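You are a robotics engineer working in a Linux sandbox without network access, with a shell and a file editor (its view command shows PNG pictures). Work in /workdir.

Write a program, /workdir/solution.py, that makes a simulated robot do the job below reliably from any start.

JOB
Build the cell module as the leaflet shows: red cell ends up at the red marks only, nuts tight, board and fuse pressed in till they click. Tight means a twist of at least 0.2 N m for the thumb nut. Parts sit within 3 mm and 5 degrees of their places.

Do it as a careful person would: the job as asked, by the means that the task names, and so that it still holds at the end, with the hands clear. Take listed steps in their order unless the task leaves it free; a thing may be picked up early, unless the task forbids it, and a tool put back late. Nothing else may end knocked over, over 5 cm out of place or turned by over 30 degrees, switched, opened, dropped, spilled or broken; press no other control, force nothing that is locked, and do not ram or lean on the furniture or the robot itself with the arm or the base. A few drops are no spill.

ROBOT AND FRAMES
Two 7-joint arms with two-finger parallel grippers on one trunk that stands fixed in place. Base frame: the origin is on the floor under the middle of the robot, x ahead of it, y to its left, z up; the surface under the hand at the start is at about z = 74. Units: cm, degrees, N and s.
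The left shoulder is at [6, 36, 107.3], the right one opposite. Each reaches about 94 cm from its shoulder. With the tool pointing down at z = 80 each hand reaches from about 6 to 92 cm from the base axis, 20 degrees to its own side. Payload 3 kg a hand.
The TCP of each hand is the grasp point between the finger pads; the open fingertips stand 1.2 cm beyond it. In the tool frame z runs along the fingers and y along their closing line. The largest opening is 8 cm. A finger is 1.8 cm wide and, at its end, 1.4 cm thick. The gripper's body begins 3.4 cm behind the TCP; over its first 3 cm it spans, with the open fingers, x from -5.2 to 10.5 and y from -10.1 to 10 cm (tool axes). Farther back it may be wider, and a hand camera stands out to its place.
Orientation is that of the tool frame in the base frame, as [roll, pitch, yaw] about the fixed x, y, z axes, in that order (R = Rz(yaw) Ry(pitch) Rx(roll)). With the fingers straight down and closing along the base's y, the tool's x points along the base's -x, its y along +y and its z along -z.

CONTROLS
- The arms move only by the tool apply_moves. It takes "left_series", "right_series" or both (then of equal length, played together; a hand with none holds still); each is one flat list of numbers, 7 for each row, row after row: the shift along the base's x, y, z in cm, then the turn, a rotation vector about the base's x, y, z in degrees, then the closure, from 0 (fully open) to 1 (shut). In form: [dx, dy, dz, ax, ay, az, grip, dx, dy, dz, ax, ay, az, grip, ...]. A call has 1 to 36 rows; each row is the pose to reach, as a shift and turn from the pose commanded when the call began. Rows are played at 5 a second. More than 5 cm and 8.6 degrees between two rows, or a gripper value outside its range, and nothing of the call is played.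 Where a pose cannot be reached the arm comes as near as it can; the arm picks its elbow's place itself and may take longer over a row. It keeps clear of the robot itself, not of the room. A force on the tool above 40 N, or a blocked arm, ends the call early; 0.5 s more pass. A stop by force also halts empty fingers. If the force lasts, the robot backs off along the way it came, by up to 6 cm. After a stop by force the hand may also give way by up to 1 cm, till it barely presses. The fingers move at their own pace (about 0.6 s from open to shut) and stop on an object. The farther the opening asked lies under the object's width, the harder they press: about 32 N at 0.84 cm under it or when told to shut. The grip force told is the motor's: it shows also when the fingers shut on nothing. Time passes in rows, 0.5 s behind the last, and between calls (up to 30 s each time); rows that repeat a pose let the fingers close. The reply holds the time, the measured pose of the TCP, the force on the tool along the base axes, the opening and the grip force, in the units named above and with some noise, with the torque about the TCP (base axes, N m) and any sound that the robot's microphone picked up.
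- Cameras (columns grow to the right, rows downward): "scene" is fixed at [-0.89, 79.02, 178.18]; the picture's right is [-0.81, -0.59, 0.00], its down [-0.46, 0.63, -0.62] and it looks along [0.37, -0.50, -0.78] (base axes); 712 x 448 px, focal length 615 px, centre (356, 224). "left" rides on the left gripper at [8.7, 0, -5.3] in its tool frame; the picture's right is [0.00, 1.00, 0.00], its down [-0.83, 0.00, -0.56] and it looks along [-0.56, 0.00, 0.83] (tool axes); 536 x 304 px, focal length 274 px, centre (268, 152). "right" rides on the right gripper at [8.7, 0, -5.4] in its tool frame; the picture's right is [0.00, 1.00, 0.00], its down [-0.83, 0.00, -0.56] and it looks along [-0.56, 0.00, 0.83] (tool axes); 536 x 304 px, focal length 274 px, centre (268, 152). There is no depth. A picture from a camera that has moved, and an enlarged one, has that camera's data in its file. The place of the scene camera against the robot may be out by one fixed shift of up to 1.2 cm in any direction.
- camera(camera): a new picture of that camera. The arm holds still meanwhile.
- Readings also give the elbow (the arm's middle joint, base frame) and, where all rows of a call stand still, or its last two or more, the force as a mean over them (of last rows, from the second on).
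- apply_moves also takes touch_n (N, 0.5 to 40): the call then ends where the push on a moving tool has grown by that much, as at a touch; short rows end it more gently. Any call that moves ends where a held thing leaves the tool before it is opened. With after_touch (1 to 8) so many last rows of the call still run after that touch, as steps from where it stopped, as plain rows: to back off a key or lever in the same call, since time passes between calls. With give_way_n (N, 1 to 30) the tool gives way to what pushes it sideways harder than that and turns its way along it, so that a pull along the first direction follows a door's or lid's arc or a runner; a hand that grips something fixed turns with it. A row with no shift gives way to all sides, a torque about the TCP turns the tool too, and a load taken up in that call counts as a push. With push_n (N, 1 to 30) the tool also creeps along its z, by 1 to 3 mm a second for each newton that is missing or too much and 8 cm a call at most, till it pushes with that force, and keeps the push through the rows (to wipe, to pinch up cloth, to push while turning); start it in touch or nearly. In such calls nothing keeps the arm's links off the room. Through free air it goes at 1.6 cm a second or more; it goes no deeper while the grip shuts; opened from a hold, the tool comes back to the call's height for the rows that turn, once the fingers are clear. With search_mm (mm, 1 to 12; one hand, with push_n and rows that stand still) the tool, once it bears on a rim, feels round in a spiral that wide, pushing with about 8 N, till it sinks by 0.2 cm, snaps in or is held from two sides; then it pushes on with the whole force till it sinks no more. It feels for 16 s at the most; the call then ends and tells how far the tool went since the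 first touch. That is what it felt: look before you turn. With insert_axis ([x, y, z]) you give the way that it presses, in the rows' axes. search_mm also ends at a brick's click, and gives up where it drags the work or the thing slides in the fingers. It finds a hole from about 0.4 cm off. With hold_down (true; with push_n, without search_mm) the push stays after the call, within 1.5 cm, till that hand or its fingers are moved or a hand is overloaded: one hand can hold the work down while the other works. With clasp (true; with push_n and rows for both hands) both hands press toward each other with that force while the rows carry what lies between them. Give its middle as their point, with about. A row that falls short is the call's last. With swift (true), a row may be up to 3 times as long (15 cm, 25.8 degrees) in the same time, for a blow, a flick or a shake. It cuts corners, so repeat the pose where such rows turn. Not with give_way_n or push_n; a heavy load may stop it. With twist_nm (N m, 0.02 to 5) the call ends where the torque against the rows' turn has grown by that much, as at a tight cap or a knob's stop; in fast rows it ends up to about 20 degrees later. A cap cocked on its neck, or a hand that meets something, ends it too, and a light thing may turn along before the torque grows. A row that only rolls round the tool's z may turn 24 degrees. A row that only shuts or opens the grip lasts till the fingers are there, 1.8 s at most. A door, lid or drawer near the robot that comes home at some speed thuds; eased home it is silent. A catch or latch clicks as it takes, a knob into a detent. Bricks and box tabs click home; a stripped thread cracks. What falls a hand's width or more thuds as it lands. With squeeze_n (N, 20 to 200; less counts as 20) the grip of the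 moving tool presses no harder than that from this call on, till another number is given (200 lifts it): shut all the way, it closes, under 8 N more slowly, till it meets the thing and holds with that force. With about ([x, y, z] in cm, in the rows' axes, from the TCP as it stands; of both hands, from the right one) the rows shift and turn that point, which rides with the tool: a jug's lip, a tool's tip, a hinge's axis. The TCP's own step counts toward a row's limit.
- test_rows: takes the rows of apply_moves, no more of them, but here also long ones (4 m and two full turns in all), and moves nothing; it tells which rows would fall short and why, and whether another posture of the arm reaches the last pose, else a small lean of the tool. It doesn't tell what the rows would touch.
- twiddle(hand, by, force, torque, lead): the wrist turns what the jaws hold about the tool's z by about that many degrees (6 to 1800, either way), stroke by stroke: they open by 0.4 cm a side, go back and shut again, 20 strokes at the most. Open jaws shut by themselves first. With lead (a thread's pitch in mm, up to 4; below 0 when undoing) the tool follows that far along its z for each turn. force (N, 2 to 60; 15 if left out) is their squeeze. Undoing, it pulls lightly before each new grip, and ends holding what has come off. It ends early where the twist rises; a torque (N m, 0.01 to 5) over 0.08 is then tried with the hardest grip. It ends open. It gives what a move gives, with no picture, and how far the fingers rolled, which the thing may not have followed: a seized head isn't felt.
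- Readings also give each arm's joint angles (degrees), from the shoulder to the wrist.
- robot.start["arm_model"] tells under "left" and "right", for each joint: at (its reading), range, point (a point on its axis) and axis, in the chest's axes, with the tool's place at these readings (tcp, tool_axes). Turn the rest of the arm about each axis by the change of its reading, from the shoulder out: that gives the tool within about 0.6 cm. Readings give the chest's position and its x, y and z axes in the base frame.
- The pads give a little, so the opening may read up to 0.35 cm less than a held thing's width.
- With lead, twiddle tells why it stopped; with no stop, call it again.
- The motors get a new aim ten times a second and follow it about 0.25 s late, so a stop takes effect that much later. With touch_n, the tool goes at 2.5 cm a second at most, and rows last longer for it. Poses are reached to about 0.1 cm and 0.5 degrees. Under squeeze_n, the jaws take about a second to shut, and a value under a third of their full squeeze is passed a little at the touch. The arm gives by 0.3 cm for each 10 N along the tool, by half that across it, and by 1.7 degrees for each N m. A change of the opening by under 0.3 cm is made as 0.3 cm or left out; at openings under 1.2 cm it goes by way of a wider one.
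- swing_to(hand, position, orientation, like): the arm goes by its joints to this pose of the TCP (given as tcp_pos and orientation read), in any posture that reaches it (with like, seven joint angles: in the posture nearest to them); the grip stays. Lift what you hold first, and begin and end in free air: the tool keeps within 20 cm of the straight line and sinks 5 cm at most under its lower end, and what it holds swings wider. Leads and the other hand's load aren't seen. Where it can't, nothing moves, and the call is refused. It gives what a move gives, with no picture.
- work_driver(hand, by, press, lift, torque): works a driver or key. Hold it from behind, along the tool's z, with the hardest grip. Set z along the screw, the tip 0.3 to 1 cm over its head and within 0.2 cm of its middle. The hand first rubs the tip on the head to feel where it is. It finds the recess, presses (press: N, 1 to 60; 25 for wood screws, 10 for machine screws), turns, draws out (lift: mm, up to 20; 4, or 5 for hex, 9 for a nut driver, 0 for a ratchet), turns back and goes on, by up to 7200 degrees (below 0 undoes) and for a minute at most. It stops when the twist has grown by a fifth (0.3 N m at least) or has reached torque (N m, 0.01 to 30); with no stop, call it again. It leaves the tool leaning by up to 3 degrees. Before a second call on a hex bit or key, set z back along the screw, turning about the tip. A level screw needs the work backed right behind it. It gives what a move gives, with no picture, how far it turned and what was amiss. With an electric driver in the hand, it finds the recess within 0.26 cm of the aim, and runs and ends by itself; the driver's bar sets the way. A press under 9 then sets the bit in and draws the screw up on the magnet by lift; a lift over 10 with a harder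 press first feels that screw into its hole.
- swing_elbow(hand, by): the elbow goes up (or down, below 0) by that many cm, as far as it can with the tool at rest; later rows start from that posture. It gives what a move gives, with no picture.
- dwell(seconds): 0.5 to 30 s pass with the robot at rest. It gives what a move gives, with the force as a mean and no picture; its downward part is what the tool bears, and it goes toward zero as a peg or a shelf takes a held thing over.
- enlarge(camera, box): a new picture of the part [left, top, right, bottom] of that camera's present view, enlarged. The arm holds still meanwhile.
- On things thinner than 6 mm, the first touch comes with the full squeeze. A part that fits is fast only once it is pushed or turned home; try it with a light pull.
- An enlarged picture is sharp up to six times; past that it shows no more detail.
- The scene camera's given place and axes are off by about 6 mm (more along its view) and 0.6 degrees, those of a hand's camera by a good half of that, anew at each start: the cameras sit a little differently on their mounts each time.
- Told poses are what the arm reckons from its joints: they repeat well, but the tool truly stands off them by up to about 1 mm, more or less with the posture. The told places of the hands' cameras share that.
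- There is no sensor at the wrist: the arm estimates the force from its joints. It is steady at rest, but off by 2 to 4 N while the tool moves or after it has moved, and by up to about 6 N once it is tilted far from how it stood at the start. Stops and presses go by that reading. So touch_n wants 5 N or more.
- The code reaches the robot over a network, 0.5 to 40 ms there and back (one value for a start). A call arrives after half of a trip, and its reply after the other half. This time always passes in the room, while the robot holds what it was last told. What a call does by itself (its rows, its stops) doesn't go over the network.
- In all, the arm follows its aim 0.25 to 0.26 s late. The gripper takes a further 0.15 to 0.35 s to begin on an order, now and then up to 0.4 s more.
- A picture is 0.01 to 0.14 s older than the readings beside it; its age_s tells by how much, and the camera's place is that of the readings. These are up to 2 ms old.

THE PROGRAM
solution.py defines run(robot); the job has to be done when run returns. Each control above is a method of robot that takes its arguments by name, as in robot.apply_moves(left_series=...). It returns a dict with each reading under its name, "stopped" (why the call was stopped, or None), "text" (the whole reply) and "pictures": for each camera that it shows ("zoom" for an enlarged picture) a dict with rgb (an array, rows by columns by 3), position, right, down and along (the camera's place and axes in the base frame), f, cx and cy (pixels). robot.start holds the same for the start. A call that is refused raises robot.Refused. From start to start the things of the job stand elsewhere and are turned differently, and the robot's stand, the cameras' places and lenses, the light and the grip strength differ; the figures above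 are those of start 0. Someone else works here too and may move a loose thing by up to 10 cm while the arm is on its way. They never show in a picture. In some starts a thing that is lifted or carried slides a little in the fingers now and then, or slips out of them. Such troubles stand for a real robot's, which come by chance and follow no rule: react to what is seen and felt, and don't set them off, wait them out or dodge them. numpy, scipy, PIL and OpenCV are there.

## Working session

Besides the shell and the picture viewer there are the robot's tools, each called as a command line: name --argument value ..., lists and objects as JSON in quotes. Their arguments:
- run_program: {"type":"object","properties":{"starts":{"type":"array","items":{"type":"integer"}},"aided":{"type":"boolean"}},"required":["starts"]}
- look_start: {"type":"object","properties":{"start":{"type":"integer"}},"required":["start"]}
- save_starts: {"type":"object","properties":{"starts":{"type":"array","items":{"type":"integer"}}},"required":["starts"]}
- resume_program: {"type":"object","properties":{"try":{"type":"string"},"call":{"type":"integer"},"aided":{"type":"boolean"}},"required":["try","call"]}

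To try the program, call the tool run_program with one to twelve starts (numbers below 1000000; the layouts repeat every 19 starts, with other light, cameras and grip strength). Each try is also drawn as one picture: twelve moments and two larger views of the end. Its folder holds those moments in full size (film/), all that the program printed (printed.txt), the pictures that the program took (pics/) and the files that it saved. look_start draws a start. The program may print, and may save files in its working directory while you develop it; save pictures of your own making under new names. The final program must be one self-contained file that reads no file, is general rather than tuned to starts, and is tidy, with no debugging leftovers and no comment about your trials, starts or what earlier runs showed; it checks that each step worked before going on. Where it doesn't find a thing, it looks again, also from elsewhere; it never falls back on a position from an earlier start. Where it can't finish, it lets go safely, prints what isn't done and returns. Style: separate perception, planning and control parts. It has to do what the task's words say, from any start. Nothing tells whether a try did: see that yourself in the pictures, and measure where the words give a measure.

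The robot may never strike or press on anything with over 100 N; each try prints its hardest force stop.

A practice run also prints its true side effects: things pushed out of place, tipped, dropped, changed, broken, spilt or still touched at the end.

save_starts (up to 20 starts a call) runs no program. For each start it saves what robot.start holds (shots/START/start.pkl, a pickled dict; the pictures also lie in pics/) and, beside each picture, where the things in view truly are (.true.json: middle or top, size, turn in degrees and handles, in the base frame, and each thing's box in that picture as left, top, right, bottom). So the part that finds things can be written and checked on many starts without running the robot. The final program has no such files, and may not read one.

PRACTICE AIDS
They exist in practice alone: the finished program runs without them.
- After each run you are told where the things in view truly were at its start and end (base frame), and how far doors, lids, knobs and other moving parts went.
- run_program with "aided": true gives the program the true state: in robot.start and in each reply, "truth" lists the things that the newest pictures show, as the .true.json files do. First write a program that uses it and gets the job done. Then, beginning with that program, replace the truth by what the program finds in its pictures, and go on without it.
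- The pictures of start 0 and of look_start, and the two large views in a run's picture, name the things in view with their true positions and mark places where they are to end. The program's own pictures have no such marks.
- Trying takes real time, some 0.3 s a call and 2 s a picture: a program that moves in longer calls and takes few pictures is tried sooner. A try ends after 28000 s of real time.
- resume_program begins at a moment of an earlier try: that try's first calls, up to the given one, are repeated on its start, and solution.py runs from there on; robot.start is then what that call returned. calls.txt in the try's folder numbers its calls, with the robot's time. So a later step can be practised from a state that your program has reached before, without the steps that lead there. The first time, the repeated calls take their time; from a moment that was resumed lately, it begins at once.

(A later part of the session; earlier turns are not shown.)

```bash
cd /workdir; cat src/40_scene.py src/50_plan.py
```

```text
class Scene:
    """What is known of the table and the things on it."""

    def __init__(self):
        self.low = self.high = None
        self.room, self.loose, self.mounted = [], [], {}
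        self.leaflet = self.base = self.tray = self.stand = None

    def set_table(self, low, high):
        """Keeps the hands off the wall behind the table and off whatever stands beside it."""
        self.low, self.high = low, high
        zones = [box(high[0] + 0.5, high[0] + 20, low[1] - 20, high[1] + 20, 0, 60, "unknown"),
                 box(low[0], high[0], low[1] - 25, low[1] - 3.4, 0, 12, "unknown"),
                 box(low[0], high[0], high[1] + 3.4, high[1] + 25, 0, 8, "unknown")]
        self.room = [Body(Shape([zone]), shift(z=TABLE_Z)) for zone in zones]

    def things(self, *without):
        fixed = [self.leaflet, self.base, self.tray, self.stand]
        return [thing for thing in [*fixed, *self.mounted, *self.loose] if thing and thing not in without]

    def mount(self, thing):
        self.mounted[thing] = inverse(self.base.pose) @ thing.pose

    def follow_base(self):
        for thing, relative in self.mounted.items():
            thing.pose = self.base.pose @ relative

    def mounted_of(self, kind):
        return [thing for thing in self.mounted if thing.kind is kind]

    def floor(self, pose):
        """The height over the table of what a thing would stand on there."""
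        on_tray = self.tray and (np.abs(apply(inverse(self.tray.pose), pose[:3, 3])[:2]) < TRAY.shape.high[:2]).all()
        return TRAY_FLOOR if on_tray else 0.0

    def module_kind(self):
        """The base with all that is mounted on it, as one kind."""
        prisms = [prism._replace(pose=relative @ prism.pose)
                  for thing, relative in self.mounted.items() for prism in thing.shape.prisms]
        return Kind("module", BASE.shape.prisms + prisms, spacing=0.4) if prisms else BASE

    def read_frame(self, pictures):
        """Finds the table, the leaflet and the module. Gives the search, to go on with."""
        finder = Finder(pictures)
        self.set_table(*finder.find_table())
        self.leaflet, module = (next(iter(finder.find(kind, 1)), None) for kind in (LEAFLET, self.module_kind()))
        if not self.leaflet or not module:
            raise Lost("the base" if self.leaflet else "the leaflet")
        self.base = Thing(BASE, module.pose)
        self.follow_base()
        return finder

    def read(self, pictures, held=()):
        """Finds everything anew that is neither mounted nor held."""
        finder = self.read_frame(pictures)
        self.tray = next(iter(finder.find(TRAY, 1)), None)
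        self.loose = []
        for kind in (BAR, LONG_STRIP, SHORT_STRIP, CELL, BOARD, STAND, FUSE, NUT):
            guesses = [self.stand.pose @ shift(z=STAND_TOP)] if kind is FUSE and self.stand else []
            missing = kind.count - sum(thing.kind is kind for thing in [*self.mounted, *held])
            found = finder.find(kind, missing, self.floor, guesses) if missing else []
            if kind is STAND:
                self.stand = next(iter(found), None)
            else:
                self.loose += found

    def strange_area(self, picture):
        """The largest patch of table, in square cm, that shows something where the scene has nothing."""
        canvas = Canvas(picture, stride=2)
        table_depth = canvas.depth.copy()
        for thing in self.things():
            canvas.draw(thing)
        spots = picture.on_level(canvas.pixels, TABLE_Z)[..., :2]
        bare = (canvas.depth == table_depth) & ((spots > self.low + 1) & (spots < self.high - 1)).all(-1) & (table_depth < 40)
        bare = cv2.erode(np.uint8(bare), np.ones((7, 7), np.uint8))
        strange = cv2.morphologyEx(bare * (canvas.explained < 0.04), cv2.MORPH_OPEN, np.ones((3, 3), np.uint8))
        count, labels = cv2.connectedComponents(strange)
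        areas = np.square(table_depth * canvas.stride / picture.focal)
        return max((areas[labels == label].sum() for label in range(1, count)), default=0.0)


# ======================================================================================
# Planning
# ======================================================================================

DOWN = turn(y=180)
TIP = 1.2  # how far the fingertips stand beyond the TCP
RELEASE = 0.45  # how much wider than a thing the fingers open to let it go
TRAVEL_Z = TABLE_Z + 12.0  # the hands and their loads travel above this
CAMERA = shift(8.7, 0.0, -5.3) @ turn(y=-34.0)  # a hand camera in its tool frame; it looks along z


@functools.lru_cache(maxsize=None)
def hand_shape(opening):
    return Shape(hand_prisms(opening, margin=0.15))


@functools.lru_cache(maxsize=None)
def finger_shape(opening):
    """The fingers as they hide things in the hand's own pictures."""
    return Shape(finger_prisms(opening, margin=0.2))


def hand_at(pose, opening):
    return Body(hand_shape(round(opening, 1)), pose)


def lowest(body):
    return apply(body.pose, body.shape.wire)[:, 2].min()


def clearance(scene, body, *without, most=1.0):
    """The gap between a body and everything else but the table, up to most."""
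    points = apply(body.pose, body.shape.wire)
    low, high = points.min(0) - most, points.max(0) + most
    gap = most
    for other in scene.things(*without) + scene.room:
        corners = apply(other.pose, other.shape.bounds)
        if (corners.min(0) < high).all() and (corners.max(0) > low).all():
            gap = separation(body, other, gap)
            if gap < 0:
                break
    return gap


def swing_and_yaw(pose):
    """Splits a tool pose into a level rotation vector, its tilt, and the yaw of the upright tool."""
    axis = np.cross(-UP, pose[:3, 2])
    swing = unit(axis) * (180.0 - tilt_of(pose))
    return swing, yaw_of(inverse(turn(*swing)) @ pose @ DOWN)


class Reach:
    """A rough model of an arm, to rank poses before the robot is asked about them."""

    WRIST, OFFSET, LIMB, MOST = 20.7, 8.8, 36.0, 70.0

    def __init__(self, model, chest):
        self.shoulder = np.array(model["point"][0]) + chest
        self.middle = -np.mean(model["range"][6]) * np.sign(np.dot(model["axis"][6], model["tool_axes"][2]))
        self.half_range = np.ptp(model["range"][6]) / 2

    def stretch(self, pose):
        """The distance from the shoulder to the wrist joint."""
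        x, y, z = apply(inverse(pose), self.shoulder)
        return np.hypot(np.hypot(x, y) - self.OFFSET, z + self.WRIST)

    def roll(self, pose):
        """How far the last joint stands from the middle of its range."""
        wrist = apply(pose, [0.0, 0.0, -self.WRIST])
        line = self.shoulder - wrist
        rise = np.sqrt(max(self.LIMB ** 2 - self.stretch(pose) ** 2 / 4, 0.0))
        elbow = wrist + line / 2 + rise * unit(UP - line * line[2] / (line @ line))
        return wrap(heading(apply(inverse(pose), elbow)) - self.middle)

    def strain(self, pose):
        """From 0 for an easy pose to infinity for one out of reach."""
        stretch, roll = self.stretch(pose), abs(self.roll(pose))
        if not 22.0 < stretch < self.MOST or roll > self.half_range - 12:
            return np.inf
        return (max(stretch - 62.0, 30.0 - stretch, 0.0) / 6) ** 2 + (roll / 150) ** 4

    def line(self, start, end, step=3.0, turn_step=12.0, eased=False):
        """Poses from start to end; the tool turns the way round that keeps the last joint in its range."""
        (swing, yaw), (last_swing, last_yaw) = swing_and_yaw(start), swing_and_yaw(end)
        round_shoulder = wrap(heading(end[:3, 3] - self.shoulder) - heading(start[:3, 3] - self.shoulder))
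        expected = self.roll(end) - self.roll(start) + round_shoulder
        spin = expected + wrap(last_yaw - yaw - expected)
        size = max(length(end[:3, 3] - start[:3, 3]) / step, (abs(spin) + length(last_swing - swing)) / turn_step)
        if eased:
            count = int(size + 2.5)
            speeds = np.minimum(np.minimum(np.arange(count), np.arange(count)[::-1]) * 0.4 + 0.3, 1.0)
            while speeds.sum() < size:
                speeds = np.insert(speeds, len(speeds) // 2, 1.0)
        else:
            speeds = np.ones(int(size) + 1)
        return [shift(*(start[:3, 3] + part * (end[:3, 3] - start[:3, 3]))) @ turn(*(swing + part * (last_swing - swing)))
                @ turn(z=yaw + part * spin) @ DOWN for part in np.cumsum(speeds) / speeds.sum()]


Load = namedtuple("Load", "shape hold")  # hold is its pose in the tool frame


def moving_bodies(pose, opening, load):
    return [hand_at(pose, opening)] + ([Body(load.shape, pose @ load.hold)] if load else [])


def above(pose, opening, load=None):
    """The pose, lifted straight up to the height for travel."""
    return raised(pose, max(0.0, TRAVEL_Z - min(lowest(body) for body in moving_bodies(pose, opening, load))))


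def routes(scene, reach, start, end, opening, load=None, without=()):
    """Lists of corners that lead from start to end clear of everything: up, across and down."""
    first, last = above(start, opening, load), above(end, opening, load)
    for lift, back in ((0, 0), (4, 0), (0, 12), (9, 0), (6, 16), (16, 0), (16, 16)):
        corners = [raised(first, lift), raised(last, lift)]
        if back:
            across = reach.line(*corners)
            corners.insert(1, shift(x=-back) @ across[len(across) // 2])
        samples = [pose for one, other in zip(corners, corners[1:]) for pose in reach.line(one, other, 2.5, 15.0)]
        bodies = [body for pose in samples for body in moving_bodies(pose, opening, load)]
        wanted = min(1.0, *(clearance(scene, hand_at(pose, opening), *without) - 0.2 for pose in (first, last)))
        if all(lowest(body) > TRAVEL_Z - 2.5 and clearance(scene, body, *without) >= wanted for body in bodies):
            yield corners + [end]


def view_pose(target, distance, yaw, lean):
    """The tool pose from which the hand camera looks at a point from that far."""
    camera = tool_pose([0, 0, 0], yaw, lean) @ CAMERA
    return tool_pose(target - distance * camera[:3, 2] - camera[:3, 3], yaw, lean)


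def off_table(tool, width):
    """The tool pose, lifted as far as the fingertips need to clear the table."""
    tips = list(itertools.product((-0.9, 0.9), (-width / 2 - 1.7, width / 2 + 1.7), (TIP,)))
    return raised(tool, max(0.0, TABLE_Z + 0.12 - apply(tool, tips)[:, 2].min()))


class Grip(namedtuple("Grip", "point along width spin lean askew roll aside cost", defaults=[0.0] * 6)):
    """A way to take a thing. The TCP goes to a point of it, and the tool's yaw stands spin degrees from its
    axis number along. Gripped askew, the thing turns to the pads; aside moves the TCP along the tool's x and up."""

    def on(self, pose):
        yaw = self.spin + self.askew + (0.0 if self.along is None else heading(pose[:3, self.along]))
        tool = tool_pose(apply(pose, self.point), yaw) @ shift(self.aside, 0.0, -1.6 * abs(self.aside))
        return off_table(tool @ turn(x=self.roll) @ turn(y=self.lean), self.width)

    def opening(self):
        """How wide the fingers stand on the way down."""
        askew = np.radians(abs(self.askew))
        return min(8.0, self.width / np.cos(askew) + 1.8 * np.tan(askew) + 0.7)


WIDTHS = {CELL: 2 * CELL_RADIUS, NUT: 2 * NUT_RADIUS, BAR: BAR_WIDTH, BOARD: 3.3,
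          SHORT_STRIP: STRIP_WIDTH, LONG_STRIP: STRIP_WIDTH, FUSE: FUSE_WIDTH}


def upright_grips(thing):
    """Grips from above on a thing that stands as it will be mounted."""
    kind = thing.kind
    if not kind.symmetry:
        height = np.sign(thing.pose[2, 2]) * (CELL_LENGTH / 2 - 0.15) if kind is CELL else TIP + 0.25
        return [Grip((0, 0, height), None, WIDTHS[kind], spin) for spin in range(-180, 180, 15)]
    if kind is FUSE:
        return [Grip((0, 0, FUSE_HEIGHT - 0.3), 0, FUSE_THICKNESS, spin) for spin in (0, 180)]
    places, height = {BAR: ((0, 2, -2), 0.13), BOARD: ((0, 1, -1), 0.13),
                      SHORT_STRIP: ((0, 2, -2), 0.6), LONG_STRIP: ((0, 2, -2, 7.7), 0.6)}[kind]
    return [Grip((x, 0, TIP + height), 0, WIDTHS[kind], spin, cost=abs(x) / 4) for x in places for spin in (0, 180)]


def righting_grips(thing, end):
    """Slanted grips on a lying cell or fuse, after which it can be turned with that end (1 or -1) up."""
    places, slants = ((2.4, 1.2), [(0, 48), (180, -30)]) if thing.kind is CELL else ((1.5,), [(180, -30)])
    return [Grip((0, 0, end * z), 2, WIDTHS[thing.kind], spin + (180 if end < 0 else 0), lean, cost=number / 2)
            for number, z in enumerate(places) for spin, lean in slants]


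def shifting_grips(thing):
    """All grips that can take a thing out of a tight spot and put it down elsewhere as it lies."""
    kind, width = thing.kind, WIDTHS[thing.kind]
    if not is_lying(thing) and (kind is FUSE or not kind.symmetry):
        return [grip._replace(lean=lean, cost=abs(lean) / 20) for grip in upright_grips(thing) for lean in (0, 25, -20)]
    if kind is CELL:
        along, points = 2, [(0, 0, z) for z in (0, 1.3, -1.3, 2.6, -2.6)]
    elif kind is FUSE:
        along, points = 2, [(0, 0, 1.0), (0, 0, 1.6)]
    else:
        reach = min(kind.shape.high[0] - 1.0, 7.0)
        along, points = 0, [(x, 0, TIP) for x in np.linspace(-reach, reach, 5)]
    askews = (0, 11, -11, 22, -22) if kind is FUSE else (0, 15, -15, 30, -30, 42, -42)
    grips = [Grip(point, along, width, spin, lean, askew, roll)
             for point, spin, lean, askew, roll in itertools.product(
                 points, (0, 180), (0, 22, -22, 45), askews, (0, 12, -12) if kind is CELL else (0,))]
    if kind is CELL:
        grips += [Grip((0, 0, 0), 2, CELL_LENGTH, spin, lean, askew, 0, aside)
                  for spin, lean, askew, aside in itertools.product(
                      (90, -90), (0, 12, -12, 24, -24), (0, 8, -8), (0, 0.3, -0.3, 0.6, -0.6))]
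    if kind is FUSE:
        grips += [Grip((0, 0, (FUSE_HEIGHT - BLADE_LENGTH) / 2), 2, FUSE_HEIGHT + BLADE_LENGTH, spin, 0, askew)
                  for spin, askew in itertools.product((90, -90), askews)]
    return [grip._replace(cost=length(np.multiply(grip.point, [1, 0, kind is CELL])) / 3 + abs(grip.askew) / 12 + abs(grip.lean) / 25
                          + abs(grip.roll) / 8 + 2 * abs(grip.aside) + 0.5 * (grip.spin % 180 != 0)) for grip in grips]


def held_pose(thing, grip, tool):
    """The thing's pose in the tool frame once the pads have centred and squared it."""
    hold = inverse(tool) @ thing.pose
    point = apply(hold, grip.point)
    if thing.kind.symmetry or abs(hold[1, 2]) > 0.75:
        axis = hold[:3, np.abs(hold[1, :3]).argmax()]
        square = aligning(axis, axis * [0, 1, 0])
    else:
        square = aligning(hold[:3, 2], hold[:3, 2] * [1, 0, 1])
    return shift(*point * [1, 0, 1]) @ square @ shift(*-point) @ hold


def tool_for(kind, goal, hold, near):
    """The tool pose, of those like near, that puts the held thing at its goal."""
    if kind.symmetry:
        options = [goal @ turn(z=spin) @ inverse(hold) for spin in range(0, 360, kind.symmetry)]
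        return min(options, key=lambda pose: length(rotation_between(near, pose)))
    turned = aligning((near @ hold)[:3, 2], goal[:3, 2]) @ near
    return shift(*(goal[:3, 3] - (turned @ hold)[:3, 3])) @ turned


def tools_for(kind, goal, hold, step=15):
    """All tool poses that put the held thing at its goal."""
    first = goal @ inverse(hold)
    if not kind.symmetry and abs(goal[2, 2]) > 0.9:
        goal = shift(*goal[:3, 3]) @ turn(z=wrap(yaw_of(goal) - swing_and_yaw(first)[1])) @ shift(*-goal[:3, 3]) @ goal
    return [goal @ turn(z=spin) @ inverse(hold) for spin in range(0, 360, kind.symmetry or step)]


Move = namedtuple("Move", "cost arm thing grip pick place")


class Planner:
    """Chooses the arm, the grip and the poses for moving a thing."""

    LEAST_GAP = 0.05

    def __init__(self, scene, arms):
        self.scene, self.arms, self.gaps = scene, arms, {}

    def cost(self, arm, pose, opening, thing):
        """How awkward a pose of the hand is; infinite where it is out of reach or touches something."""
        strain = arm.reach.strain(pose)
        if strain == np.inf:
            return strain
        key = (thing, round(opening, 1), *np.round(pose[:3].ravel(), 2))
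        if key not in self.gaps:
            hand = hand_at(pose, opening)
            self.gaps[key] = clearance(self.scene, hand, thing, most=0.6) if lowest(hand) > TABLE_Z else -1.0
        gap = self.gaps[key]
        return strain + 6 * (0.6 - gap) ** 2 if gap > self.LEAST_GAP else np.inf

    def picks(self, thing, grips):
        """(cost, arm, grip, pose) for each way to take the thing, the best first."""
        ways = []
        for grip, arm in itertools.product(grips, self.arms):
            pose = grip.on(thing.pose)
            across = max(0.0, -np.sign(arm.reach.shoulder[1]) * pose[1, 3])
            cost = grip.cost + self.cost(arm, pose, grip.opening(), thing) + across / 10 + 0.5 * arm.parked
            if cost < np.inf and separation(hand_at(pose, grip.opening()), thing) > 0:
                ways.append((cost, arm, grip, pose))
        return sorted(ways, key=lambda way: way[0])

    def moves(self, thing, grips, goals):
        """The ways to take the thing to one of the goals, the best first."""
        moves = []
        for cost, arm, grip, pick in self.picks(thing, grips)[:40]:
            hold = held_pose(thing, grip, pick)
            for place in (pose for goal in goals for pose in tools_for(thing.kind, goal, hold)):
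                lifted = off_table(place, grip.width)
                if tilt_of(place) > 115 and lifted[2, 3] - place[2, 3] < 0.35:
                    place = lifted
                    turning = abs(arm.reach.roll(place) - arm.reach.roll(pick)) / 300
                    total = cost + turning + self.cost(arm, place, grip.width + RELEASE, thing)
                    if total < np.inf:
                        moves.append(Move(total, arm, thing, grip, pick, place))
        return sorted(moves, key=lambda move: move.cost)

    def free_spots(self, thing, room):
        """Points of the table with that much room round them, those near the thing and the middle first."""
        scene = self.scene
        xs, ys = (np.arange(low + room + 1, high - room - 1, 3.0) for low, high in zip(scene.low, scene.high))
        spots = np.array(list(itertools.product(xs, ys)))
        taken = np.vstack([apply(other.pose, other.shape.wire[::3])[:, :2] for other in scene.things(thing)])
        gaps = cKDTree(taken).query(spots)[0]
        free = (gaps > room) & (spots[:, 0] < scene.leaflet.position[0] - room)
        away = np.linalg.norm(spots - (thing.position[:2] + scene.base.position[:2]) / 2, axis=1)
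        return spots[free][np.argsort((away / 8 - np.minimum(gaps, 9))[free])]
```

```bash
cd /workdir; cat src/60_arm.py src/70_job.py dev/h_common.py dev/h1.py
```

```text
# ======================================================================================
# Control
# ======================================================================================

TOUCH = 6.0  # the push at which a careful move stops


class Arm:
    """One arm with its gripper and camera."""

    def __init__(self, robot, side, scene):
        self.robot, self.side, self.scene = robot, side, scene
        self.reach = Reach(robot.start["arm_model"][side], np.array(robot.start["chest position"]))
        self.rest = tool_pose([42.0, 1.3 * self.reach.shoulder[1], 112.0])
        self.mount, self.parked = Mount(), False
        self.asked, self.load, self.hold = 8.0, None, None
        self.read(robot.start)

    def read(self, reply):
        self.reply = reply
        self.pose = shift(*reply[f"{self.side}_tcp_pos"])
        self.pose[:3, :3] = Rotation.from_euler("xyz", reply[f"{self.side}_orientation"], degrees=True).as_matrix()
        self.opening = reply[f"{self.side}_grip_width"]
        if self.load:
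            self.load.pose = self.pose @ self.hold

    def call(self, control, **arguments):
        """Uses a control, and gives the reason for which it stopped early, if any."""
        self.read(getattr(self.robot, control)(**arguments))
        if self.load and self.opening < 0.3:
            name, self.load = self.load.kind.name, None
            raise Lost(f"the {name}, which slipped out of the fingers")
        return self.reply["stopped"]

    def series(self, poses):
        rows = [[*(pose[:3, 3] - self.pose[:3, 3]), *rotation_between(self.pose, pose), 1 - self.asked / 8] for pose in poses]
        return {f"{self.side}_series": [float(number) for row in rows for number in row]}

    def play(self, poses, **options):
        """Moves through the poses, in as many calls as it takes, until something stops it."""
        poses = list(poses)
        while poses:
            count = 1
            while count < min(36, len(poses)) and length(rotation_between(self.pose, poses[count])) < 170:
                count += 1
            stopped = self.call("apply_moves", **self.series(poses[:count]), **options)
            if stopped:
                return stopped
            poses = poses[count:]
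        return None

    def can_follow(self, corners):
        poses = [pose for start, end in zip([self.pose, *corners], corners) for pose in self.reach.line(start, end, 25.0, 50.0)]
        return "fall short" not in self.robot.test_rows(**self.series(poses[:36]))["text"]

    def follow(self, corners):
        """Moves through free air from corner to corner."""
        self.parked, poses = False, []
        for start, end in zip([self.pose, *corners], corners):
            if length(offset_from(start, end)) > 0.02:
                poses += self.reach.line(start, end, 4.0, 8.0, eased=True)
        stopped = self.play(poses + corners[-1:])
        if stopped or length(self.pose[:3, 3] - corners[-1][:3, 3]) > 0.5:
            raise Lost(f"the way of the {self.side} arm ({stopped})")

    def carried(self):
        return Load(self.load.shape, self.hold) if self.load else None

    def way_to(self, goal, opening, then=()):
        """A clear route to the goal that the arm can follow, and go on from to further poses; or None."""
        options = routes(self.scene, self.reach, self.pose, goal, max(opening, self.opening), self.carried())
        return next((route for route in itertools.islice(options, 3) if self.can_follow([*route, *then])), None)

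    def travel(self, goal, opening=None, route=None):
        """Goes up, across and down to the goal, and sets the empty fingers on the way across."""
        route = route or self.way_to(goal, opening or self.opening)
        if not route:
            raise Lost(f"a way for the {self.side} arm")
        if opening is not None and not self.load:
            if route[0][2, 3] - self.pose[2, 3] > 2.0 and lowest(hand_at(self.pose, self.opening)) < TRAVEL_Z - 2.0:
                self.follow(route[:1])
            self.asked = opening
        self.follow(route)

    def park(self):
        if not self.parked:
            self.travel(self.rest)
            self.parked = True

    def creep(self, goal, step, touch=TOUCH):
        """Goes straight to the goal in short steps. Tells whether it met something on the way."""
        return bool(self.play(self.reach.line(self.pose, goal, step, 1.0), touch_n=touch))

    def set_opening(self, opening):
        self.asked = opening
        self.play([self.pose])

    def look(self, points=None, margin=0.6):
        """A picture from the hand camera; of the given points alone, if there are any."""
        riders = [Body(finger_shape(round(self.opening, 1)), self.pose)]
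        if points is None:
            return Picture(self.robot.camera(camera=self.side)["pictures"][self.side], self.mount, riders)
        plain = self.robot.start["pictures"][self.side]
        size = np.array(plain["rgb"].shape[1::-1])
        seen = apply(inverse(self.pose @ CAMERA @ turn(z=90) @ self.mount.pose), points)
        seen = seen[seen[:, 2] > 1.0]
        pixels = size / 2 + plain["f"] * seen[:, :2] / seen[:, 2:]
        border = margin * plain["f"] / seen[:, 2].mean()
        low, high = np.clip(pixels.min(0) - border, 0, size), np.clip(pixels.max(0) + border, 0, size)
        half = size / 2 * max(1 / 6, *((high - low) / size))
        middle = np.clip((low + high) / 2, half, size - half)
        box = [float(edge) for edge in (*(middle - half), *(middle + half))]
        return Picture(self.robot.enlarge(camera=self.side, box=box)["pictures"]["zoom"], self.mount, riders)


# ======================================================================================
# The job
# ======================================================================================

MOUNT_DOUBT = [0.2, 0.2, 0.5, 0.3, 0.3, 0.3]
WOBBLE_DOUBT = [0.025, 0.025, 0.025, 0.05, 0.05, 0.05]

Seat = namedtuple("Seat", "name kind support relative entry")


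def outline(thing):
    return apply(thing.pose, thing.shape.bounds)


class Job:
    def __init__(self, robot):
        self.scene = Scene()
        self.arms = [Arm(robot, side, self.scene) for side in ("left", "right")]

    def use(self, arm):
        for other in self.arms:
            if other is not arm:
                other.park()
        return arm

    def planner(self):
        return Planner(self.scene, self.arms)

    # Looking

    def view_from(self, arm, poses, points=None):
        """Pictures from those of the poses that the arm can go to."""
        pictures = []
        for pose in poses:
            clear = clearance(self.scene, hand_at(pose, 8.0), most=1.5) >= 1.5 and arm.reach.strain(pose) < np.inf
            route = clear and self.use(arm).way_to(pose, 8.0)
            if route:
                arm.travel(pose, 8.0, route)
                pictures.append(arm.look(points))
                if arm.load:
                    pictures[-1].riders.append(Body(arm.load.shape, arm.load.pose))
        return pictures

    def overview(self, nudge=0.0):
        """Pictures of the whole table from above."""
        (near, right), (_, left) = self.scene.low, self.scene.high
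        pictures = []
        for arm, end in zip(self.arms, (left, right)):
            middle = (left + right) / 2
            spots = [(12, 0.2, 24), (12, 0.62, 24), (25, 0.62, 16)]
            poses = [view_pose(np.array([near + x + nudge + 47 * np.tan(np.radians(34 - lean)), middle + part * (end - middle), TABLE_Z]),
                               47 / np.cos(np.radians(34 - lean)), 0.0, lean) for x, part, lean in spots]
            pictures += self.view_from(arm, poses)
        return pictures

    def get_to_know(self):
        """Finds the table, and on it the base, which shows how the hand cameras truly sit."""
        first = []
        for arm in self.arms:
            arm.parked = True
        for arm in self.arms:
            arm.travel(view_pose(np.array([52.0, 0.7 * arm.reach.shoulder[1], TABLE_Z]), 54.0, 0.0, 22.0), 8.0)
            first.append(arm.look())
        self.scene.set_table(*Finder(first).find_table())
        pictures = self.overview()
        self.scene.read_frame(pictures)
        base, close = self.scene.base, []
        for arm in self.arms[::-1]:
            side = np.sign(arm.reach.shoulder[1])
            views = [(26, 0, 22), (26, 0, -5), (26, -80 * side, 15), (28, 45 * side, 5)]
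            close += self.view_from(arm, [view_pose(base.position + UP, *view) for view in views], outline(base))
        spreads = {base: [0.5, 0.5, 0.1, 0.05, 0.05, 1.0], **{arm.mount: MOUNT_DOUBT for arm in self.arms}}
        fit(pictures + close, spreads, reach=0.6)
        share = fit(pictures + close, {**spreads, **{picture.wobble: WOBBLE_DOUBT for picture in close}}, reach=0.1, rounds=3)
        print("calibrated", share, [offset_from(np.eye(4), arm.mount.pose) for arm in self.arms])
        self.scene.read(pictures)

    def survey(self, nudge=0.0):
        self.scene.read(self.overview(nudge), [arm.load for arm in self.arms if arm.load])

    def find_again(self, arm, thing):
        """Takes a close look at a loose thing and its surroundings."""
        strange = self.scene.strange_area(arm.look())
        picture = arm.look(outline(thing), margin=1.0)
        before = thing.pose
        share = fit([picture], {thing: resting_doubt(thing, 0.4)}, self.scene.things(), reach=0.6, rounds=8)
        print("  look", thing.kind.name, "strange %.1f share %.2f" % (strange, share), thing.position - before[:3, 3])
        if share < 0.45 or strange > 2.0:
            raise Lost(f"the {thing.kind.name}" if share < 0.45 else "a thing that was moved")

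    def check_hold(self, arm, picture, support=None):
        """Measures how the load sits in the fingers, and where its support stands, in one picture."""
        spreads = {arm.load: doubt(inverse(arm.pose) @ arm.load.pose, [0.2, 0.05, 0.2, 0.3, 2.0, 0.3])}
        if support:
            spreads[support] = doubt(support.pose, [0.2, 0.2, 0.1, 0.1, 0.1, 0.5])
        before = [thing.pose for thing in spreads]
        fit([picture], spreads, self.scene.things(), reach=0.4, rounds=8)
        shares = [agreement([picture], [thing], [arm.load, *self.scene.things()]) for thing in spreads]
        print("  hold", np.round(shares, 2), offset_from(np.eye(4), inverse(arm.pose) @ arm.load.pose @ inverse(arm.hold)), (inverse(arm.pose) @ arm.load.pose)[:3, 3] - arm.hold[:3, 3],
              support and support.position - before[1][:3, 3])
        arm.hold = inverse(arm.pose) @ arm.load.pose
        self.scene.follow_base()
        if min(shares) < 0.4:
            raise Lost("the held " + arm.load.kind.name if shares[0] < 0.4 else "the " + support.kind.name)

    # Moving things

    def take(self, moves):
        """Carries out the first half of the first of the moves that the arm can follow, and gives that move."""
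        for move in moves[:6]:
            arm, thing, grip = self.use(move.arm), move.thing, move.grip
            load = Load(thing.shape, held_pose(thing, grip, move.pick))
            hover = above(move.pick, grip.opening())
            over = [above(pose, grip.width, load) for pose in (move.pick, move.place)]
            route = arm.way_to(hover, grip.opening(), then=[move.pick, *over, move.place])
            if route:
                break
        else:
            return None
        arm.travel(hover, 8.0 if grip.opening() > 4 else 5.0, route)
        self.find_again(arm, thing)
        pick = grip.on(thing.pose)
        if clearance(self.scene, hand_at(pick, grip.opening()), thing) < 0:
            raise Lost(f"the room round the {thing.kind.name}")
        arm.asked = grip.opening()
        top = apply(thing.pose, thing.shape.wire)[:, 2].max()
        arm.follow([raised(pick, hover[2, 3] - pick[2, 3]), raised(pick, top + 0.7 - lowest(hand_at(pick, grip.width)))])
        if arm.creep(pick, 0.35) and arm.pose[2, 3] - pick[2, 3] > 0.25:
            raise Lost(f"the room round the {thing.kind.name}")
        arm.set_opening(0.0)
        print("  gripped", arm.side, arm.opening, grip, (arm.pose[:3, 3] - pick[:3, 3]))
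        if not -0.5 < arm.opening - grip.width < 0.25:
            arm.set_opening(grip.opening())
            raise Lost(f"the {thing.kind.name}")
        arm.load, arm.hold, arm.width = thing, held_pose(thing, grip, arm.pose), grip.width
        self.scene.loose.remove(thing)
        arm.follow([raised(arm.pose, 1.5)])
        return move

    def let_go(self, arm):
        thing, arm.load = arm.load, None
        arm.set_opening(arm.width + RELEASE)
        arm.follow([raised(arm.pose, 1.5), above(arm.pose, arm.opening)])
        return thing

    def seat(self, arm, seat, near):
        """Brings the load over its seat, lines it up by sight and lowers it in."""
        def place():
            return tool_for(seat.kind, seat.support.pose @ seat.relative, arm.hold, near)

        def look():
            spot = (seat.support.pose @ seat.relative)[:3, 3]
            points = np.vstack([outline(arm.load), spot + [(-4, -4, -3), (4, 4, -3), (-4, 4, -3), (4, -4, -3)]])
            self.check_hold(arm, arm.look(points), seat.support)

        arm.travel(above(place(), arm.opening, arm.carried()))
        look()
        arm.follow([raised(place(), arm.pose[2, 3] - place()[2, 3]), raised(place(), seat.entry + 0.6)])
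        look()
        arm.follow([raised(place(), seat.entry + 0.3)])
        met = arm.creep(raised(place(), seat.entry - 0.3), 0.12) or arm.creep(raised(place(), -0.2), 0.15)
        print("  seat", met, arm.pose[2, 3] - place()[2, 3], arm.reply[arm.side + "_wrist_force"])
        if arm.pose[2, 3] - place()[2, 3] > 0.4:
            raise Lost("the seat")
        thing = self.let_go(arm)
        thing.pose = seat.support.pose @ seat.relative
        self.scene.mount(thing)


# ---- dev harness
import pickle, time, traceback
np.set_printoptions(precision=2, suppress=True, linewidth=200)
_fit, _count = fit, [0]
def fit(pictures, spreads, others=(), reach=0.6, rounds=6):
    before = {t: t.pose for t in spreads}
    share = _fit(pictures, spreads, others, reach, rounds)
    if len(pictures) <= 3 and pictures[0].focal != 0:
        _count[0] += 1
        bodies = [t for t in spreads if isinstance(t, Body)]
        nm = lambda b: getattr(getattr(b, 'kind', None), 'name', None)
        pickle.dump(dict(pics=[dict(rgb=p.rgb, f=p.focal, cx=p.centre[0], cy=p.centre[1], position=p.told[:3, 3], right=p.told[:3, 0], down=p.told[:3, 1], along=p.told[:3, 2], mount=p.mount.pose, tool=p.riders[0].pose, open=-2 * p.riders[0].shape.low[1] - 5.4) for p in pictures],
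                         free=[(nm(b), before[b], b.pose, spreads[b]) for b in bodies], others=[(nm(b), b.pose) for b in others if b not in bodies and nm(b)], reach=reach), open('fit%03d.pkl' % _count[0], 'wb'))
    return share
def run(robot):
    t0=time.time();job=Job(robot);job.get_to_know();S=job.scene;print([a.reach.middle for a in job.arms])
    print(S.low,S.high,len(S.things()),'t',time.time()-t0,job.arms[0].reply['time_s'])
    far=lambda k:-length(apply(S.base.pose,[k.x,k.y,0])-job.arms[0].reach.shoulder)
    for k in sorted(POCKETS[:7],key=far)[:4]:
        seat=Seat('cell',CELL,S.base,shift(k.x,k.y,4.15)@turn(x=0 if k.red_up else 180),1.35)
        P=job.planner();moves=[]
        for c in sorted([c for c in S.loose if c.kind is CELL and c.pose[2,2]*(1 if k.red_up else -1)>.9],key=lambda c:length(c.position-S.base.position))[:3]:
            moves+=[m for m in P.moves(c,upright_grips(c),[S.base.pose@seat.relative]) if abs(m.place[:3,0]@S.base.pose[:3,0])>.99]
        moves.sort(key=lambda m:m.cost);print(k,len(moves),'t',time.time()-t0,job.arms[0].reply['time_s'])
        m=job.take(moves);job.seat(m.arm,seat,m.place)
```

run_program --starts '[1]' --aided true

```text
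start 1: the program ran to its end; ended at 173 s after 126 calls; force stops 0; side effects: none; picture: runs/012_start1/film.png
truly, at the start (base frame, cm): battery base middle [54.0, 0.0, 79.4], turned 91.0 degrees; battery cell middle [57.5, 29.0, 77.9], turned 90.0 degrees; battery cell middle [47.5, 25.0, 77.9], turned 137.0 degrees; battery cell middle [62.5, 25.0, 77.9], turned -176.0 degrees; battery cell middle [52.5, 29.0, 77.9], turned -129.0 degrees; battery cell middle [59.1, 43.3, 77.5], turned -158.0 degrees; battery cell middle [57.5, 21.0, 77.9], turned -35.0 degrees; battery cell middle [52.5, 21.0, 77.9], turned 12.0 degrees; battery cell middle [53.5, 43.3, 77.5], turned -65.0 degrees; battery cell middle [47.5, 21.0, 77.9], turned 106.0 degrees; battery cell middle [75.6, 25.3, 77.5], turned 111.0 degrees; battery cell middle [52.5, 25.0, 77.9], turned -160.0 degrees; battery cell middle [39.1, 20.3, 77.5], turned 106.0 degrees; battery cell middle [57.5, 33.0, 77.9], turned -66.0 degrees; long contact strip middle [42.2, -10.5, 74.7], turned -109.0 degrees; short contact strip middle [48.1, -30.3, 74.7], turned 67.0 degrees
truly, at the end (base frame, cm): battery base middle [54.0, 0.0, 79.4], turned 91.0 degrees; battery cell middle [56.0, -2.4, 78.2], turned 61.0 degrees; battery cell middle [47.5, 25.0, 77.9], turned 137.0 degrees; battery cell middle [62.5, 25.0, 77.9], turned -176.0 degrees; battery cell middle [52.5, 29.0, 77.9], turned -129.0 degrees; battery cell middle [57.5, 21.0, 77.9], turned -35.0 degrees; battery cell middle [56.1, -7.4, 78.2], turned -2.0 degrees; battery cell middle [53.5, 43.3, 77.5], turned -65.0 degrees; battery cell middle [56.0, 0.0, 78.2], turned 92.0 degrees; battery cell middle [56.1, -5.0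, 78.2], turned 170.0 degrees; battery cell middle [39.1, 20.3, 77.5], turned 106.0 degrees; battery cell middle [57.5, 33.0, 77.9], turned -66.0 degrees; long contact strip middle [42.2, -10.5, 74.7], turned -109.0 degrees; short contact strip middle [48.1, -30.3, 74.7], turned 67.0 degrees; clamp bar middle [57.7, -29.3, 75.0], turned -91.0 degrees; thumb nut middle [39.3, 11.6, 74.7], turned 94.0 degrees
calibrated 0.7222801964631076 [array([ 0.17, -0.18,  0.13,  0.05, -0.06,  0.11]), array([ 0.  ,  0.09,  0.3 , -0.04, -0.03, -0.03])]
[np.float64(-45.0), np.float64(45.0)]
[ 35. -50.] [88.33 53.33] 24 t 42.67244100570679 60.9
Pocket(x=-7.4399999999999995, y=-1.955, red_up=True) 100 t 43.66162967681885 60.9
  look cell strange 0.0 share 0.97 [ 0.12 -0.15  0.03]
  gripped left 2.02 Grip(point=(0, 0, np.float64(3.35)), along=None, width=2.1, spin=-75, lean=0.0, askew=0.0, roll=0.0, aside=0.0, cost=0.0) [-0.03  0.09  0.02]
  hold [0.97 0.74] [-0.11 -0.   -0.06 -0.22  0.82 -0.  ] [-0.06  0.01 -0.05] [-0.03 -0.16  0.12]
  hold [0.9  0.72] [ 0.1  -0.04 -0.06 -0.1  -0.27  0.  ] [ 0.08 -0.03 -0.06] [-0.04  0.03  0.03]
  seat False -0.0862734444597919 [-1.2, -0.9, 4.1]
Pocket(x=-4.96, y=-1.955, red_up=False) 105 t 58.1707878112793 100.4
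  look cell strange 0.0 share 0.71 [ 0.15 -0.11  0.04]
  gripped left 2.02 Grip(point=(0, 0, np.float64(-3.35)), along=None, width=2.1, spin=-60, lean=0.0, askew=0.0, roll=0.0, aside=0.0, cost=0.0) [-0.1   0.   -0.05]
  hold [0.84 0.73] [-0.11 -0.   -0.14 -0.19  1.12 -0.  ] [-0.04  0.01 -0.14] [0.03 0.03 0.06]
  hold [0.82 0.72] [-0.12 -0.03  0.04 -0.08  0.79  0.  ] [-0.08 -0.03  0.04] [-0.02 -0.1  -0.09]
  seat False -0.004989315239797065 [-2.6, 0.0, 3.7]
Pocket(x=-2.48, y=-1.955, red_up=True) 76 t 70.47521591186523 124.1
  look cell strange 0.0 share 0.94 [ 0.18 -0.18  0.02]
  gripped left 2.02 Grip(point=(0, 0, np.float64(3.35)), along=None, width=2.1, spin=-60, lean=0.0, askew=0.0, roll=0.0, aside=0.0, cost=0.0) [0.02 0.03 0.01]
  hold [0.93 0.7 ] [-0.04 -0.04 -0.11 -0.03  0.24  0.  ] [-0.03 -0.04 -0.11] [0.03 0.09 0.03]
  hold [0.88 0.69] [-0.03  0.02  0.05 -0.02  0.3   0.  ] [-0.01  0.02  0.05] [-0.02 -0.07 -0.01]
  seat False -0.09151442909610807 [-0.7, -0.8, 2.7]
Pocket(x=0.0, y=-1.955, red_up=False) 105 t 83.34733200073242 149.0
  look cell strange 0.0 share 0.73 [ 0.07 -0.19  0.03]
  gripped left 2.05 Grip(point=(0, 0, np.float64(-3.35)), along=None, width=2.1, spin=-75, lean=0.0, askew=0.0, roll=0.0, aside=0.0, cost=0.0) [-0.03  0.   -0.07]
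  hold [0.75 0.63] [ 0.01  0.01 -0.15 -0.18  0.65  0.  ] [ 0.05  0.02 -0.15] [-0.01  0.04 -0.  ]
  hold [0.74 0.59] [-0.07 -0.01  0.06 -0.04  0.45  0.  ] [-0.05 -0.    0.06] [ 0.02 -0.05 -0.04]
  seat False -0.01242890934427976 [-3.1, 0.1, 4.0]
```

```bash
cd /workdir; cat dev/tools.py dev/t_plan.py dev/mont.py
```

```text
import glob,pickle,json,sys,time,os
for f in sorted(glob.glob('/workdir/src/*.py')): exec(compile(open(f).read(),f,'exec'))
np.set_printoptions(precision=3,suppress=True,linewidth=160)
def loadpic(run,n,mount=None):
    f=glob.glob(f'/workdir/runs/{run}*/pics/{n:03d}_*.png')[0]
    c=json.load(open(f[:-4]+'.json'));c['rgb']=cv2.imread(f)[...,::-1].copy()
    return Picture(c,mount or Mount())
def loadlog(s): return pickle.load(open(glob.glob(f'/workdir/runs/00[67]_start{s}/log.pkl')[0],'rb'))
def draw(pic,bodies,others=(),sc=2,crop=True,rot=True,gamma=0.75):
    im=cv2.resize(pic.rgb[...,::-1],None,fx=sc,fy=sc,interpolation=cv2.INTER_CUBIC)
    im=(255*(im/255.)**gamma).astype(np.uint8);al=[]
    for b in bodies:
        e=Edges(pic,b,[*bodies,*others]);e.match(3);er=e.errors()[0];px,_=e.locate();al.append(px)
        for p,f,r in zip(px,e.found,er):
            cv2.circle(im,(int(p[0]*sc),int(p[1]*sc)),1,(0,255,0) if f and abs(r)<1.2 else (255,0,255),-1)
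    al=np.vstack(al)
    if crop and len(al):
        a=np.maximum(0,(al.min(0)-12)*sc).astype(int);b=((al.max(0)+12)*sc).astype(int);im=im[a[1]:b[1],a[0]:b[0]]
    return im[::-1,::-1].copy() if rot else im
def sheet(ims,name='a',W=1600):
    rows=[];row=[];w=0
    for im in ims:
        if row and w+im.shape[1]>W: rows.append(row);row=[];w=0
        row.append(im);w+=im.shape[1]
    rows.append(row);W=max(sum(i.shape[1] for i in r) for r in rows);out=[]
    for r in rows:
        H=max(i.shape[0] for i in r);M=np.zeros((H,W,3),np.uint8);x=0
        for i in r: M[:i.shape[0],x:x+i.shape[1]]=i;x+=i.shape[1]
        out.append(M)
    cv2.imwrite(f'/workdir/v/{name}.png',np.vstack(out))
def ortho(pic,pose,xr,yr,s=40,gamma=0.65):
    xs=np.arange(xr[0],xr[1],1/s);ys=np.arange(yr[1],yr[0],-1/s);X,Y=np.meshgrid(xs,ys)
    uv=(pic.project(apply(pose,np.stack([X,Y,0*X],-1)))-.5).astype(np.float32)
    im=cv2.remap(pic.rgb[...,::-1].copy(),uv[...,0],uv[...,1],cv2.INTER_CUBIC);im=(255*(im/255.)**gamma).astype(np.uint8)
    for x in range(int(np.ceil(xr[0])),int(xr[1])+1):
        cv2.putText(im,str(x),(int((x-xr[0])*s)-4,10),0,.35,(0,255,255),1)
        for y in range(int(np.ceil(yr[0])),int(yr[1])+1): cv2.drawMarker(im,(int(round((x-xr[0])*s)),int(round((yr[1]-y)*s))),(0,255,255),0,5)
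    for y in range(int(np.ceil(yr[0])),int(yr[1])+1): cv2.putText(im,str(y),(0,int((yr[1]-y)*s)+4),0,.35,(0,255,255),1)
    return im
def refine(maker,par,free,groups,iters=5,reach0=8,spacing=.25,verbose=True,mounts=False):
    """groups: list of (pictures, body, body spread, others). Refines geometry parameters."""
    def pts(sh,ref):
        out=[]
        for (s,e,*_),(s0,e0,*_) in zip(sh.edges,ref.edges):
            n=max(1,round(length(e0-s0)/spacing));out.append(s+(e-s)*((np.arange(n)+.5)/n)[:,None])
        return np.vstack(out)
    for it in range(iters):
        sh=Shape(maker(**par),spacing);D=[(pts(Shape(maker(**{**par,k:par[k]+1e-3}),spacing),sh)-sh.points)/1e-3 for k in free]
        mts=list({id(p.mount):p.mount for g in groups for p in g[0]}.values()) if mounts else [];reach=max(2.5,reach0*0.65**it);n=len(free)+6*len(groups)+6*len(mts);S=[];Er=[];W=[]
        pri=np.concatenate([np.full(len(free),1/.3**2)]+[1/np.square(g[2]) for g in groups]+[1/np.square([.5]*3+[.5]*3) for m in mts])
        for gi,(pics,b,sp,oth) in enumerate(groups):
            b.shape=sh
            for p in pics:
                e=Edges(p,b,oth);e.match(reach);er,jb,jc=e.errors();J=np.zeros((len(er),n))
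                for k in range(len(free)): J[:,k]=(jb[:,:3]*D[k][e.index]).sum(1)
                if mts: J[:,len(free)+6*len(groups)+6*mts.index(p.mount):][:,:6]=jc
                J[:,len(free)+6*gi:][:,:6]=jb;S.append(J);Er.append(er);W.append(e.found*e.trust)
        J=np.vstack(S);er=np.concatenate(Er);w0=np.concatenate(W);x=np.zeros(n)
        for soft in(1,.6,.4,.3,.3):
            w=w0/(1+((er-J@x)/(soft*reach))**2)**2;x=np.linalg.solve(J.T@(J*w[:,None])+np.diag(pri),J.T@(w*er))
        for k,m in enumerate(mts): m.pose=nudged(m.pose,x[len(free)+6*len(groups)+6*k:][:6])
        for k,name in enumerate(free): par[name]+=x[k]
        for gi,g in enumerate(groups): g[1].pose=nudged(g[1].pose,x[len(free)+6*gi:][:6])
    sh=Shape(maker(**par),spacing)
    for g in groups: g[1].shape=sh
    if verbose: print({k:round(float(v),3) for k,v in par.items()},'med err',np.median(np.abs(er-J@x)[w0>0]).round(2))
def calib(s,side,extra=(),verbose=True):
    log,tr=loadlog(s);b=tr[0];m=Mount()
    pics=[Picture(c,m) for t,sd,c,_ in log if sd==side]
    for p in extra: p.mount=m
    pics+=list(extra)
    B=Body(BASE.shape,flat_pose(*b['centre'][:2],b['yaw']))
    sp={B:[.5,.5,.1,.05,.05,1],m:[.2,.2,.5]+[.3]*3}
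    fit(pics,sp,reach=.6,rounds=6)
    sc=fit(pics,{**sp,**{p.wobble:[.025]*3+[.05]*3 for p in pics}},reach=.1,rounds=3)
    if verbose: print(s,side,round(sc,2),B.position-[*b['centre'][:2],74],round(wrap(yaw_of(B.pose)-b['yaw']),2),offset_from(np.eye(4),m.pose))
    return m,B

def toolpose(r,side):
    T=shift(*r[side+'_tcp_pos']);T[:3,:3]=Rotation.from_euler('xyz',r[side+'_orientation'],degrees=True).as_matrix();return T
def wire(pic,bodies,sc=2,col=(0,255,0),im=None):
    if im is None: im=cv2.resize(pic.rgb[...,::-1],None,fx=sc,fy=sc,interpolation=cv2.INTER_CUBIC)
    for b in bodies:
        if not hasattr(b.shape,'points'): px=pic.project(apply(b.pose,b.shape.wire))
        else: px=Edges(pic,b,bodies).locate()[0]
        for p in px[pic.shows(px)]: im[int(p[1]*sc),int(p[0]*sc)]=col
    return im
class FakeArm:
    def __init__(s,side):
        st=pickle.load(open('/workdir/shots/0/start.pkl','rb'));s.side=side;s.parked=False
        s.reach=Reach(st['arm_model'][side],np.array(st['chest position']))
def loadscene(s):
    lo,hi,T=pickle.load(open('/workdir/dev/scenes.pkl','rb'))[s];S=Scene();S.set_table(lo,hi)
    K={k.name:k for k in globals().values() if isinstance(k,Kind)}
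    for n,p in T:
        t=Thing(K[n],p);a={'leaflet':'leaflet','base':'base','tray':'tray','fuse stand':'stand'}.get(n)
        if a: setattr(S,a,t)
        else: S.loose.append(t)
    return S
def topview(S,extra=(),sc=5,label=''):
    lo,hi=S.low-3,S.high+3;im=np.full((int((hi[0]-lo[0])*sc),int((hi[1]-lo[1])*sc),3),60,np.uint8)
    px=lambda p:np.int32(np.round(np.column_stack([(hi[1]-p[:,1])*sc,(hi[0]-p[:,0])*sc])*8))
    cv2.fillConvexPoly(im,px(np.array([[S.low[0],S.low[1]],[S.low[0],S.high[1]],[S.high[0],S.high[1]],[S.high[0],S.low[1]]])),(162,135,102),shift=3)
    L=[]
    for t in S.things():
        for p in t.shape.prisms:
            c=apply(t.pose@p.pose,[(*o,z) for o in p.outline for z in(p.low,p.high)]);L.append((c[:,2].max(),c,p.paint))
    for _,c,pa in sorted(L,key=lambda x:x[0]): cv2.fillConvexPoly(im,cv2.convexHull(px(c)),PAINTS[pa][0][::-1],cv2.LINE_AA,3)
    for t in extra:
        for p in t.shape.prisms[:-1]:
            c=apply(t.pose@p.pose,[(*o,z) for o in p.outline for z in(p.low,p.high)]);cv2.polylines(im,[cv2.convexHull(px(c))],True,(0,255,255),1,cv2.LINE_AA,3)
    cv2.putText(im,str(label),(4,16),0,.6,(0,255,255),2);return im
exec(open('/workdir/dev/tools.py').read())
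arms=[FakeArm('left'),FakeArm('right')];print([(a.reach.middle,a.reach.shoulder) for a in arms])
def d(ways): return '-' if not ways else '%d %.1f %s s%d l%d r%d a%d %s'%(len(ways),ways[0][0],ways[0][1].side[0],ways[0][2].spin,ways[0][2].lean,ways[0][2].roll,ways[0][2].askew,np.round(ways[0][2].point,1).tolist())
for s in range(19):
    S=loadscene(s);P=Planner(S,arms);t0=time.time();txt=[]
    for t in S.loose:
        if t.kind is CELL and is_lying(t):
            txt.append('LY R[%s] S[%s]'%(d(P.picks(t,righting_grips(t,1))),d(P.picks(t,shifting_grips(t)))))
            S2=loadscene(s);S2.loose=[x for x in S2.loose if x.kind is not CELL or is_lying(x)];t2=[x for x in S2.loose if x.kind is CELL][0];P2=Planner(S2,arms)
            for k in POCKETS[:-1]: c=Thing(CELL,S2.base.pose@shift(k.x,k.y,4.15));S2.mount(c)
            txt.append('late R[%s] S[%s]'%(d(P2.picks(t2,righting_grips(t2,1))),d(P2.picks(t2,shifting_grips(t2)))))
    S.loose=[x for x in S.loose if x.kind is not CELL];P=Planner(S,arms)
    for t in S.loose:
        if t.kind is not FUSE:
            w=P.picks(t,upright_grips(t))
            if not w: txt.append('%s S[%s]'%(t.kind.name,d(P.picks(t,shifting_grips(t)))))
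    S.loose=[x for x in S.loose if x.kind is FUSE];P=Planner(S,arms)
    for t in S.loose: txt.append('FU R[%s] S[%s] M%d'%(d(P.picks(t,righting_grips(t,1))),d(P.picks(t,shifting_grips(t))),len(P.moves(t,righting_grips(t,1),[S.stand.pose@shift(z=STAND_TOP+.3)]))))
    print(s,'%.0fs'%(time.time()-t0),' '.join(txt),flush=True)
import sys,cv2,numpy as np
# usage: mont.py out cols scale files...
out=sys.argv[1];cols=int(sys.argv[2]);sc=float(sys.argv[3]);fs=sys.argv[4:]
ims=[]
for f in fs:
    rot=f.endswith('@'); f=f.rstrip('@')
    im=cv2.imread(f)
    if rot: im=im[::-1,::-1].copy()
    im=cv2.resize(im,None,fx=sc,fy=sc,interpolation=cv2.INTER_CUBIC if sc>=1 else cv2.INTER_AREA)
    cv2.putText(im,f.split('/')[-1][:-4],(4,14),0,0.45,(0,255,255),1); ims.append(im)
H=max(i.shape[0] for i in ims);W=max(i.shape[1] for i in ims)
rows=-(-len(ims)//cols);M=np.zeros((rows*H,cols*W,3),np.uint8)
for k,i in enumerate(ims): M[k//cols*H:k//cols*H+i.shape[0],k%cols*W:k%cols*W+i.shape[1]]=i
cv2.imwrite(out,M)
```

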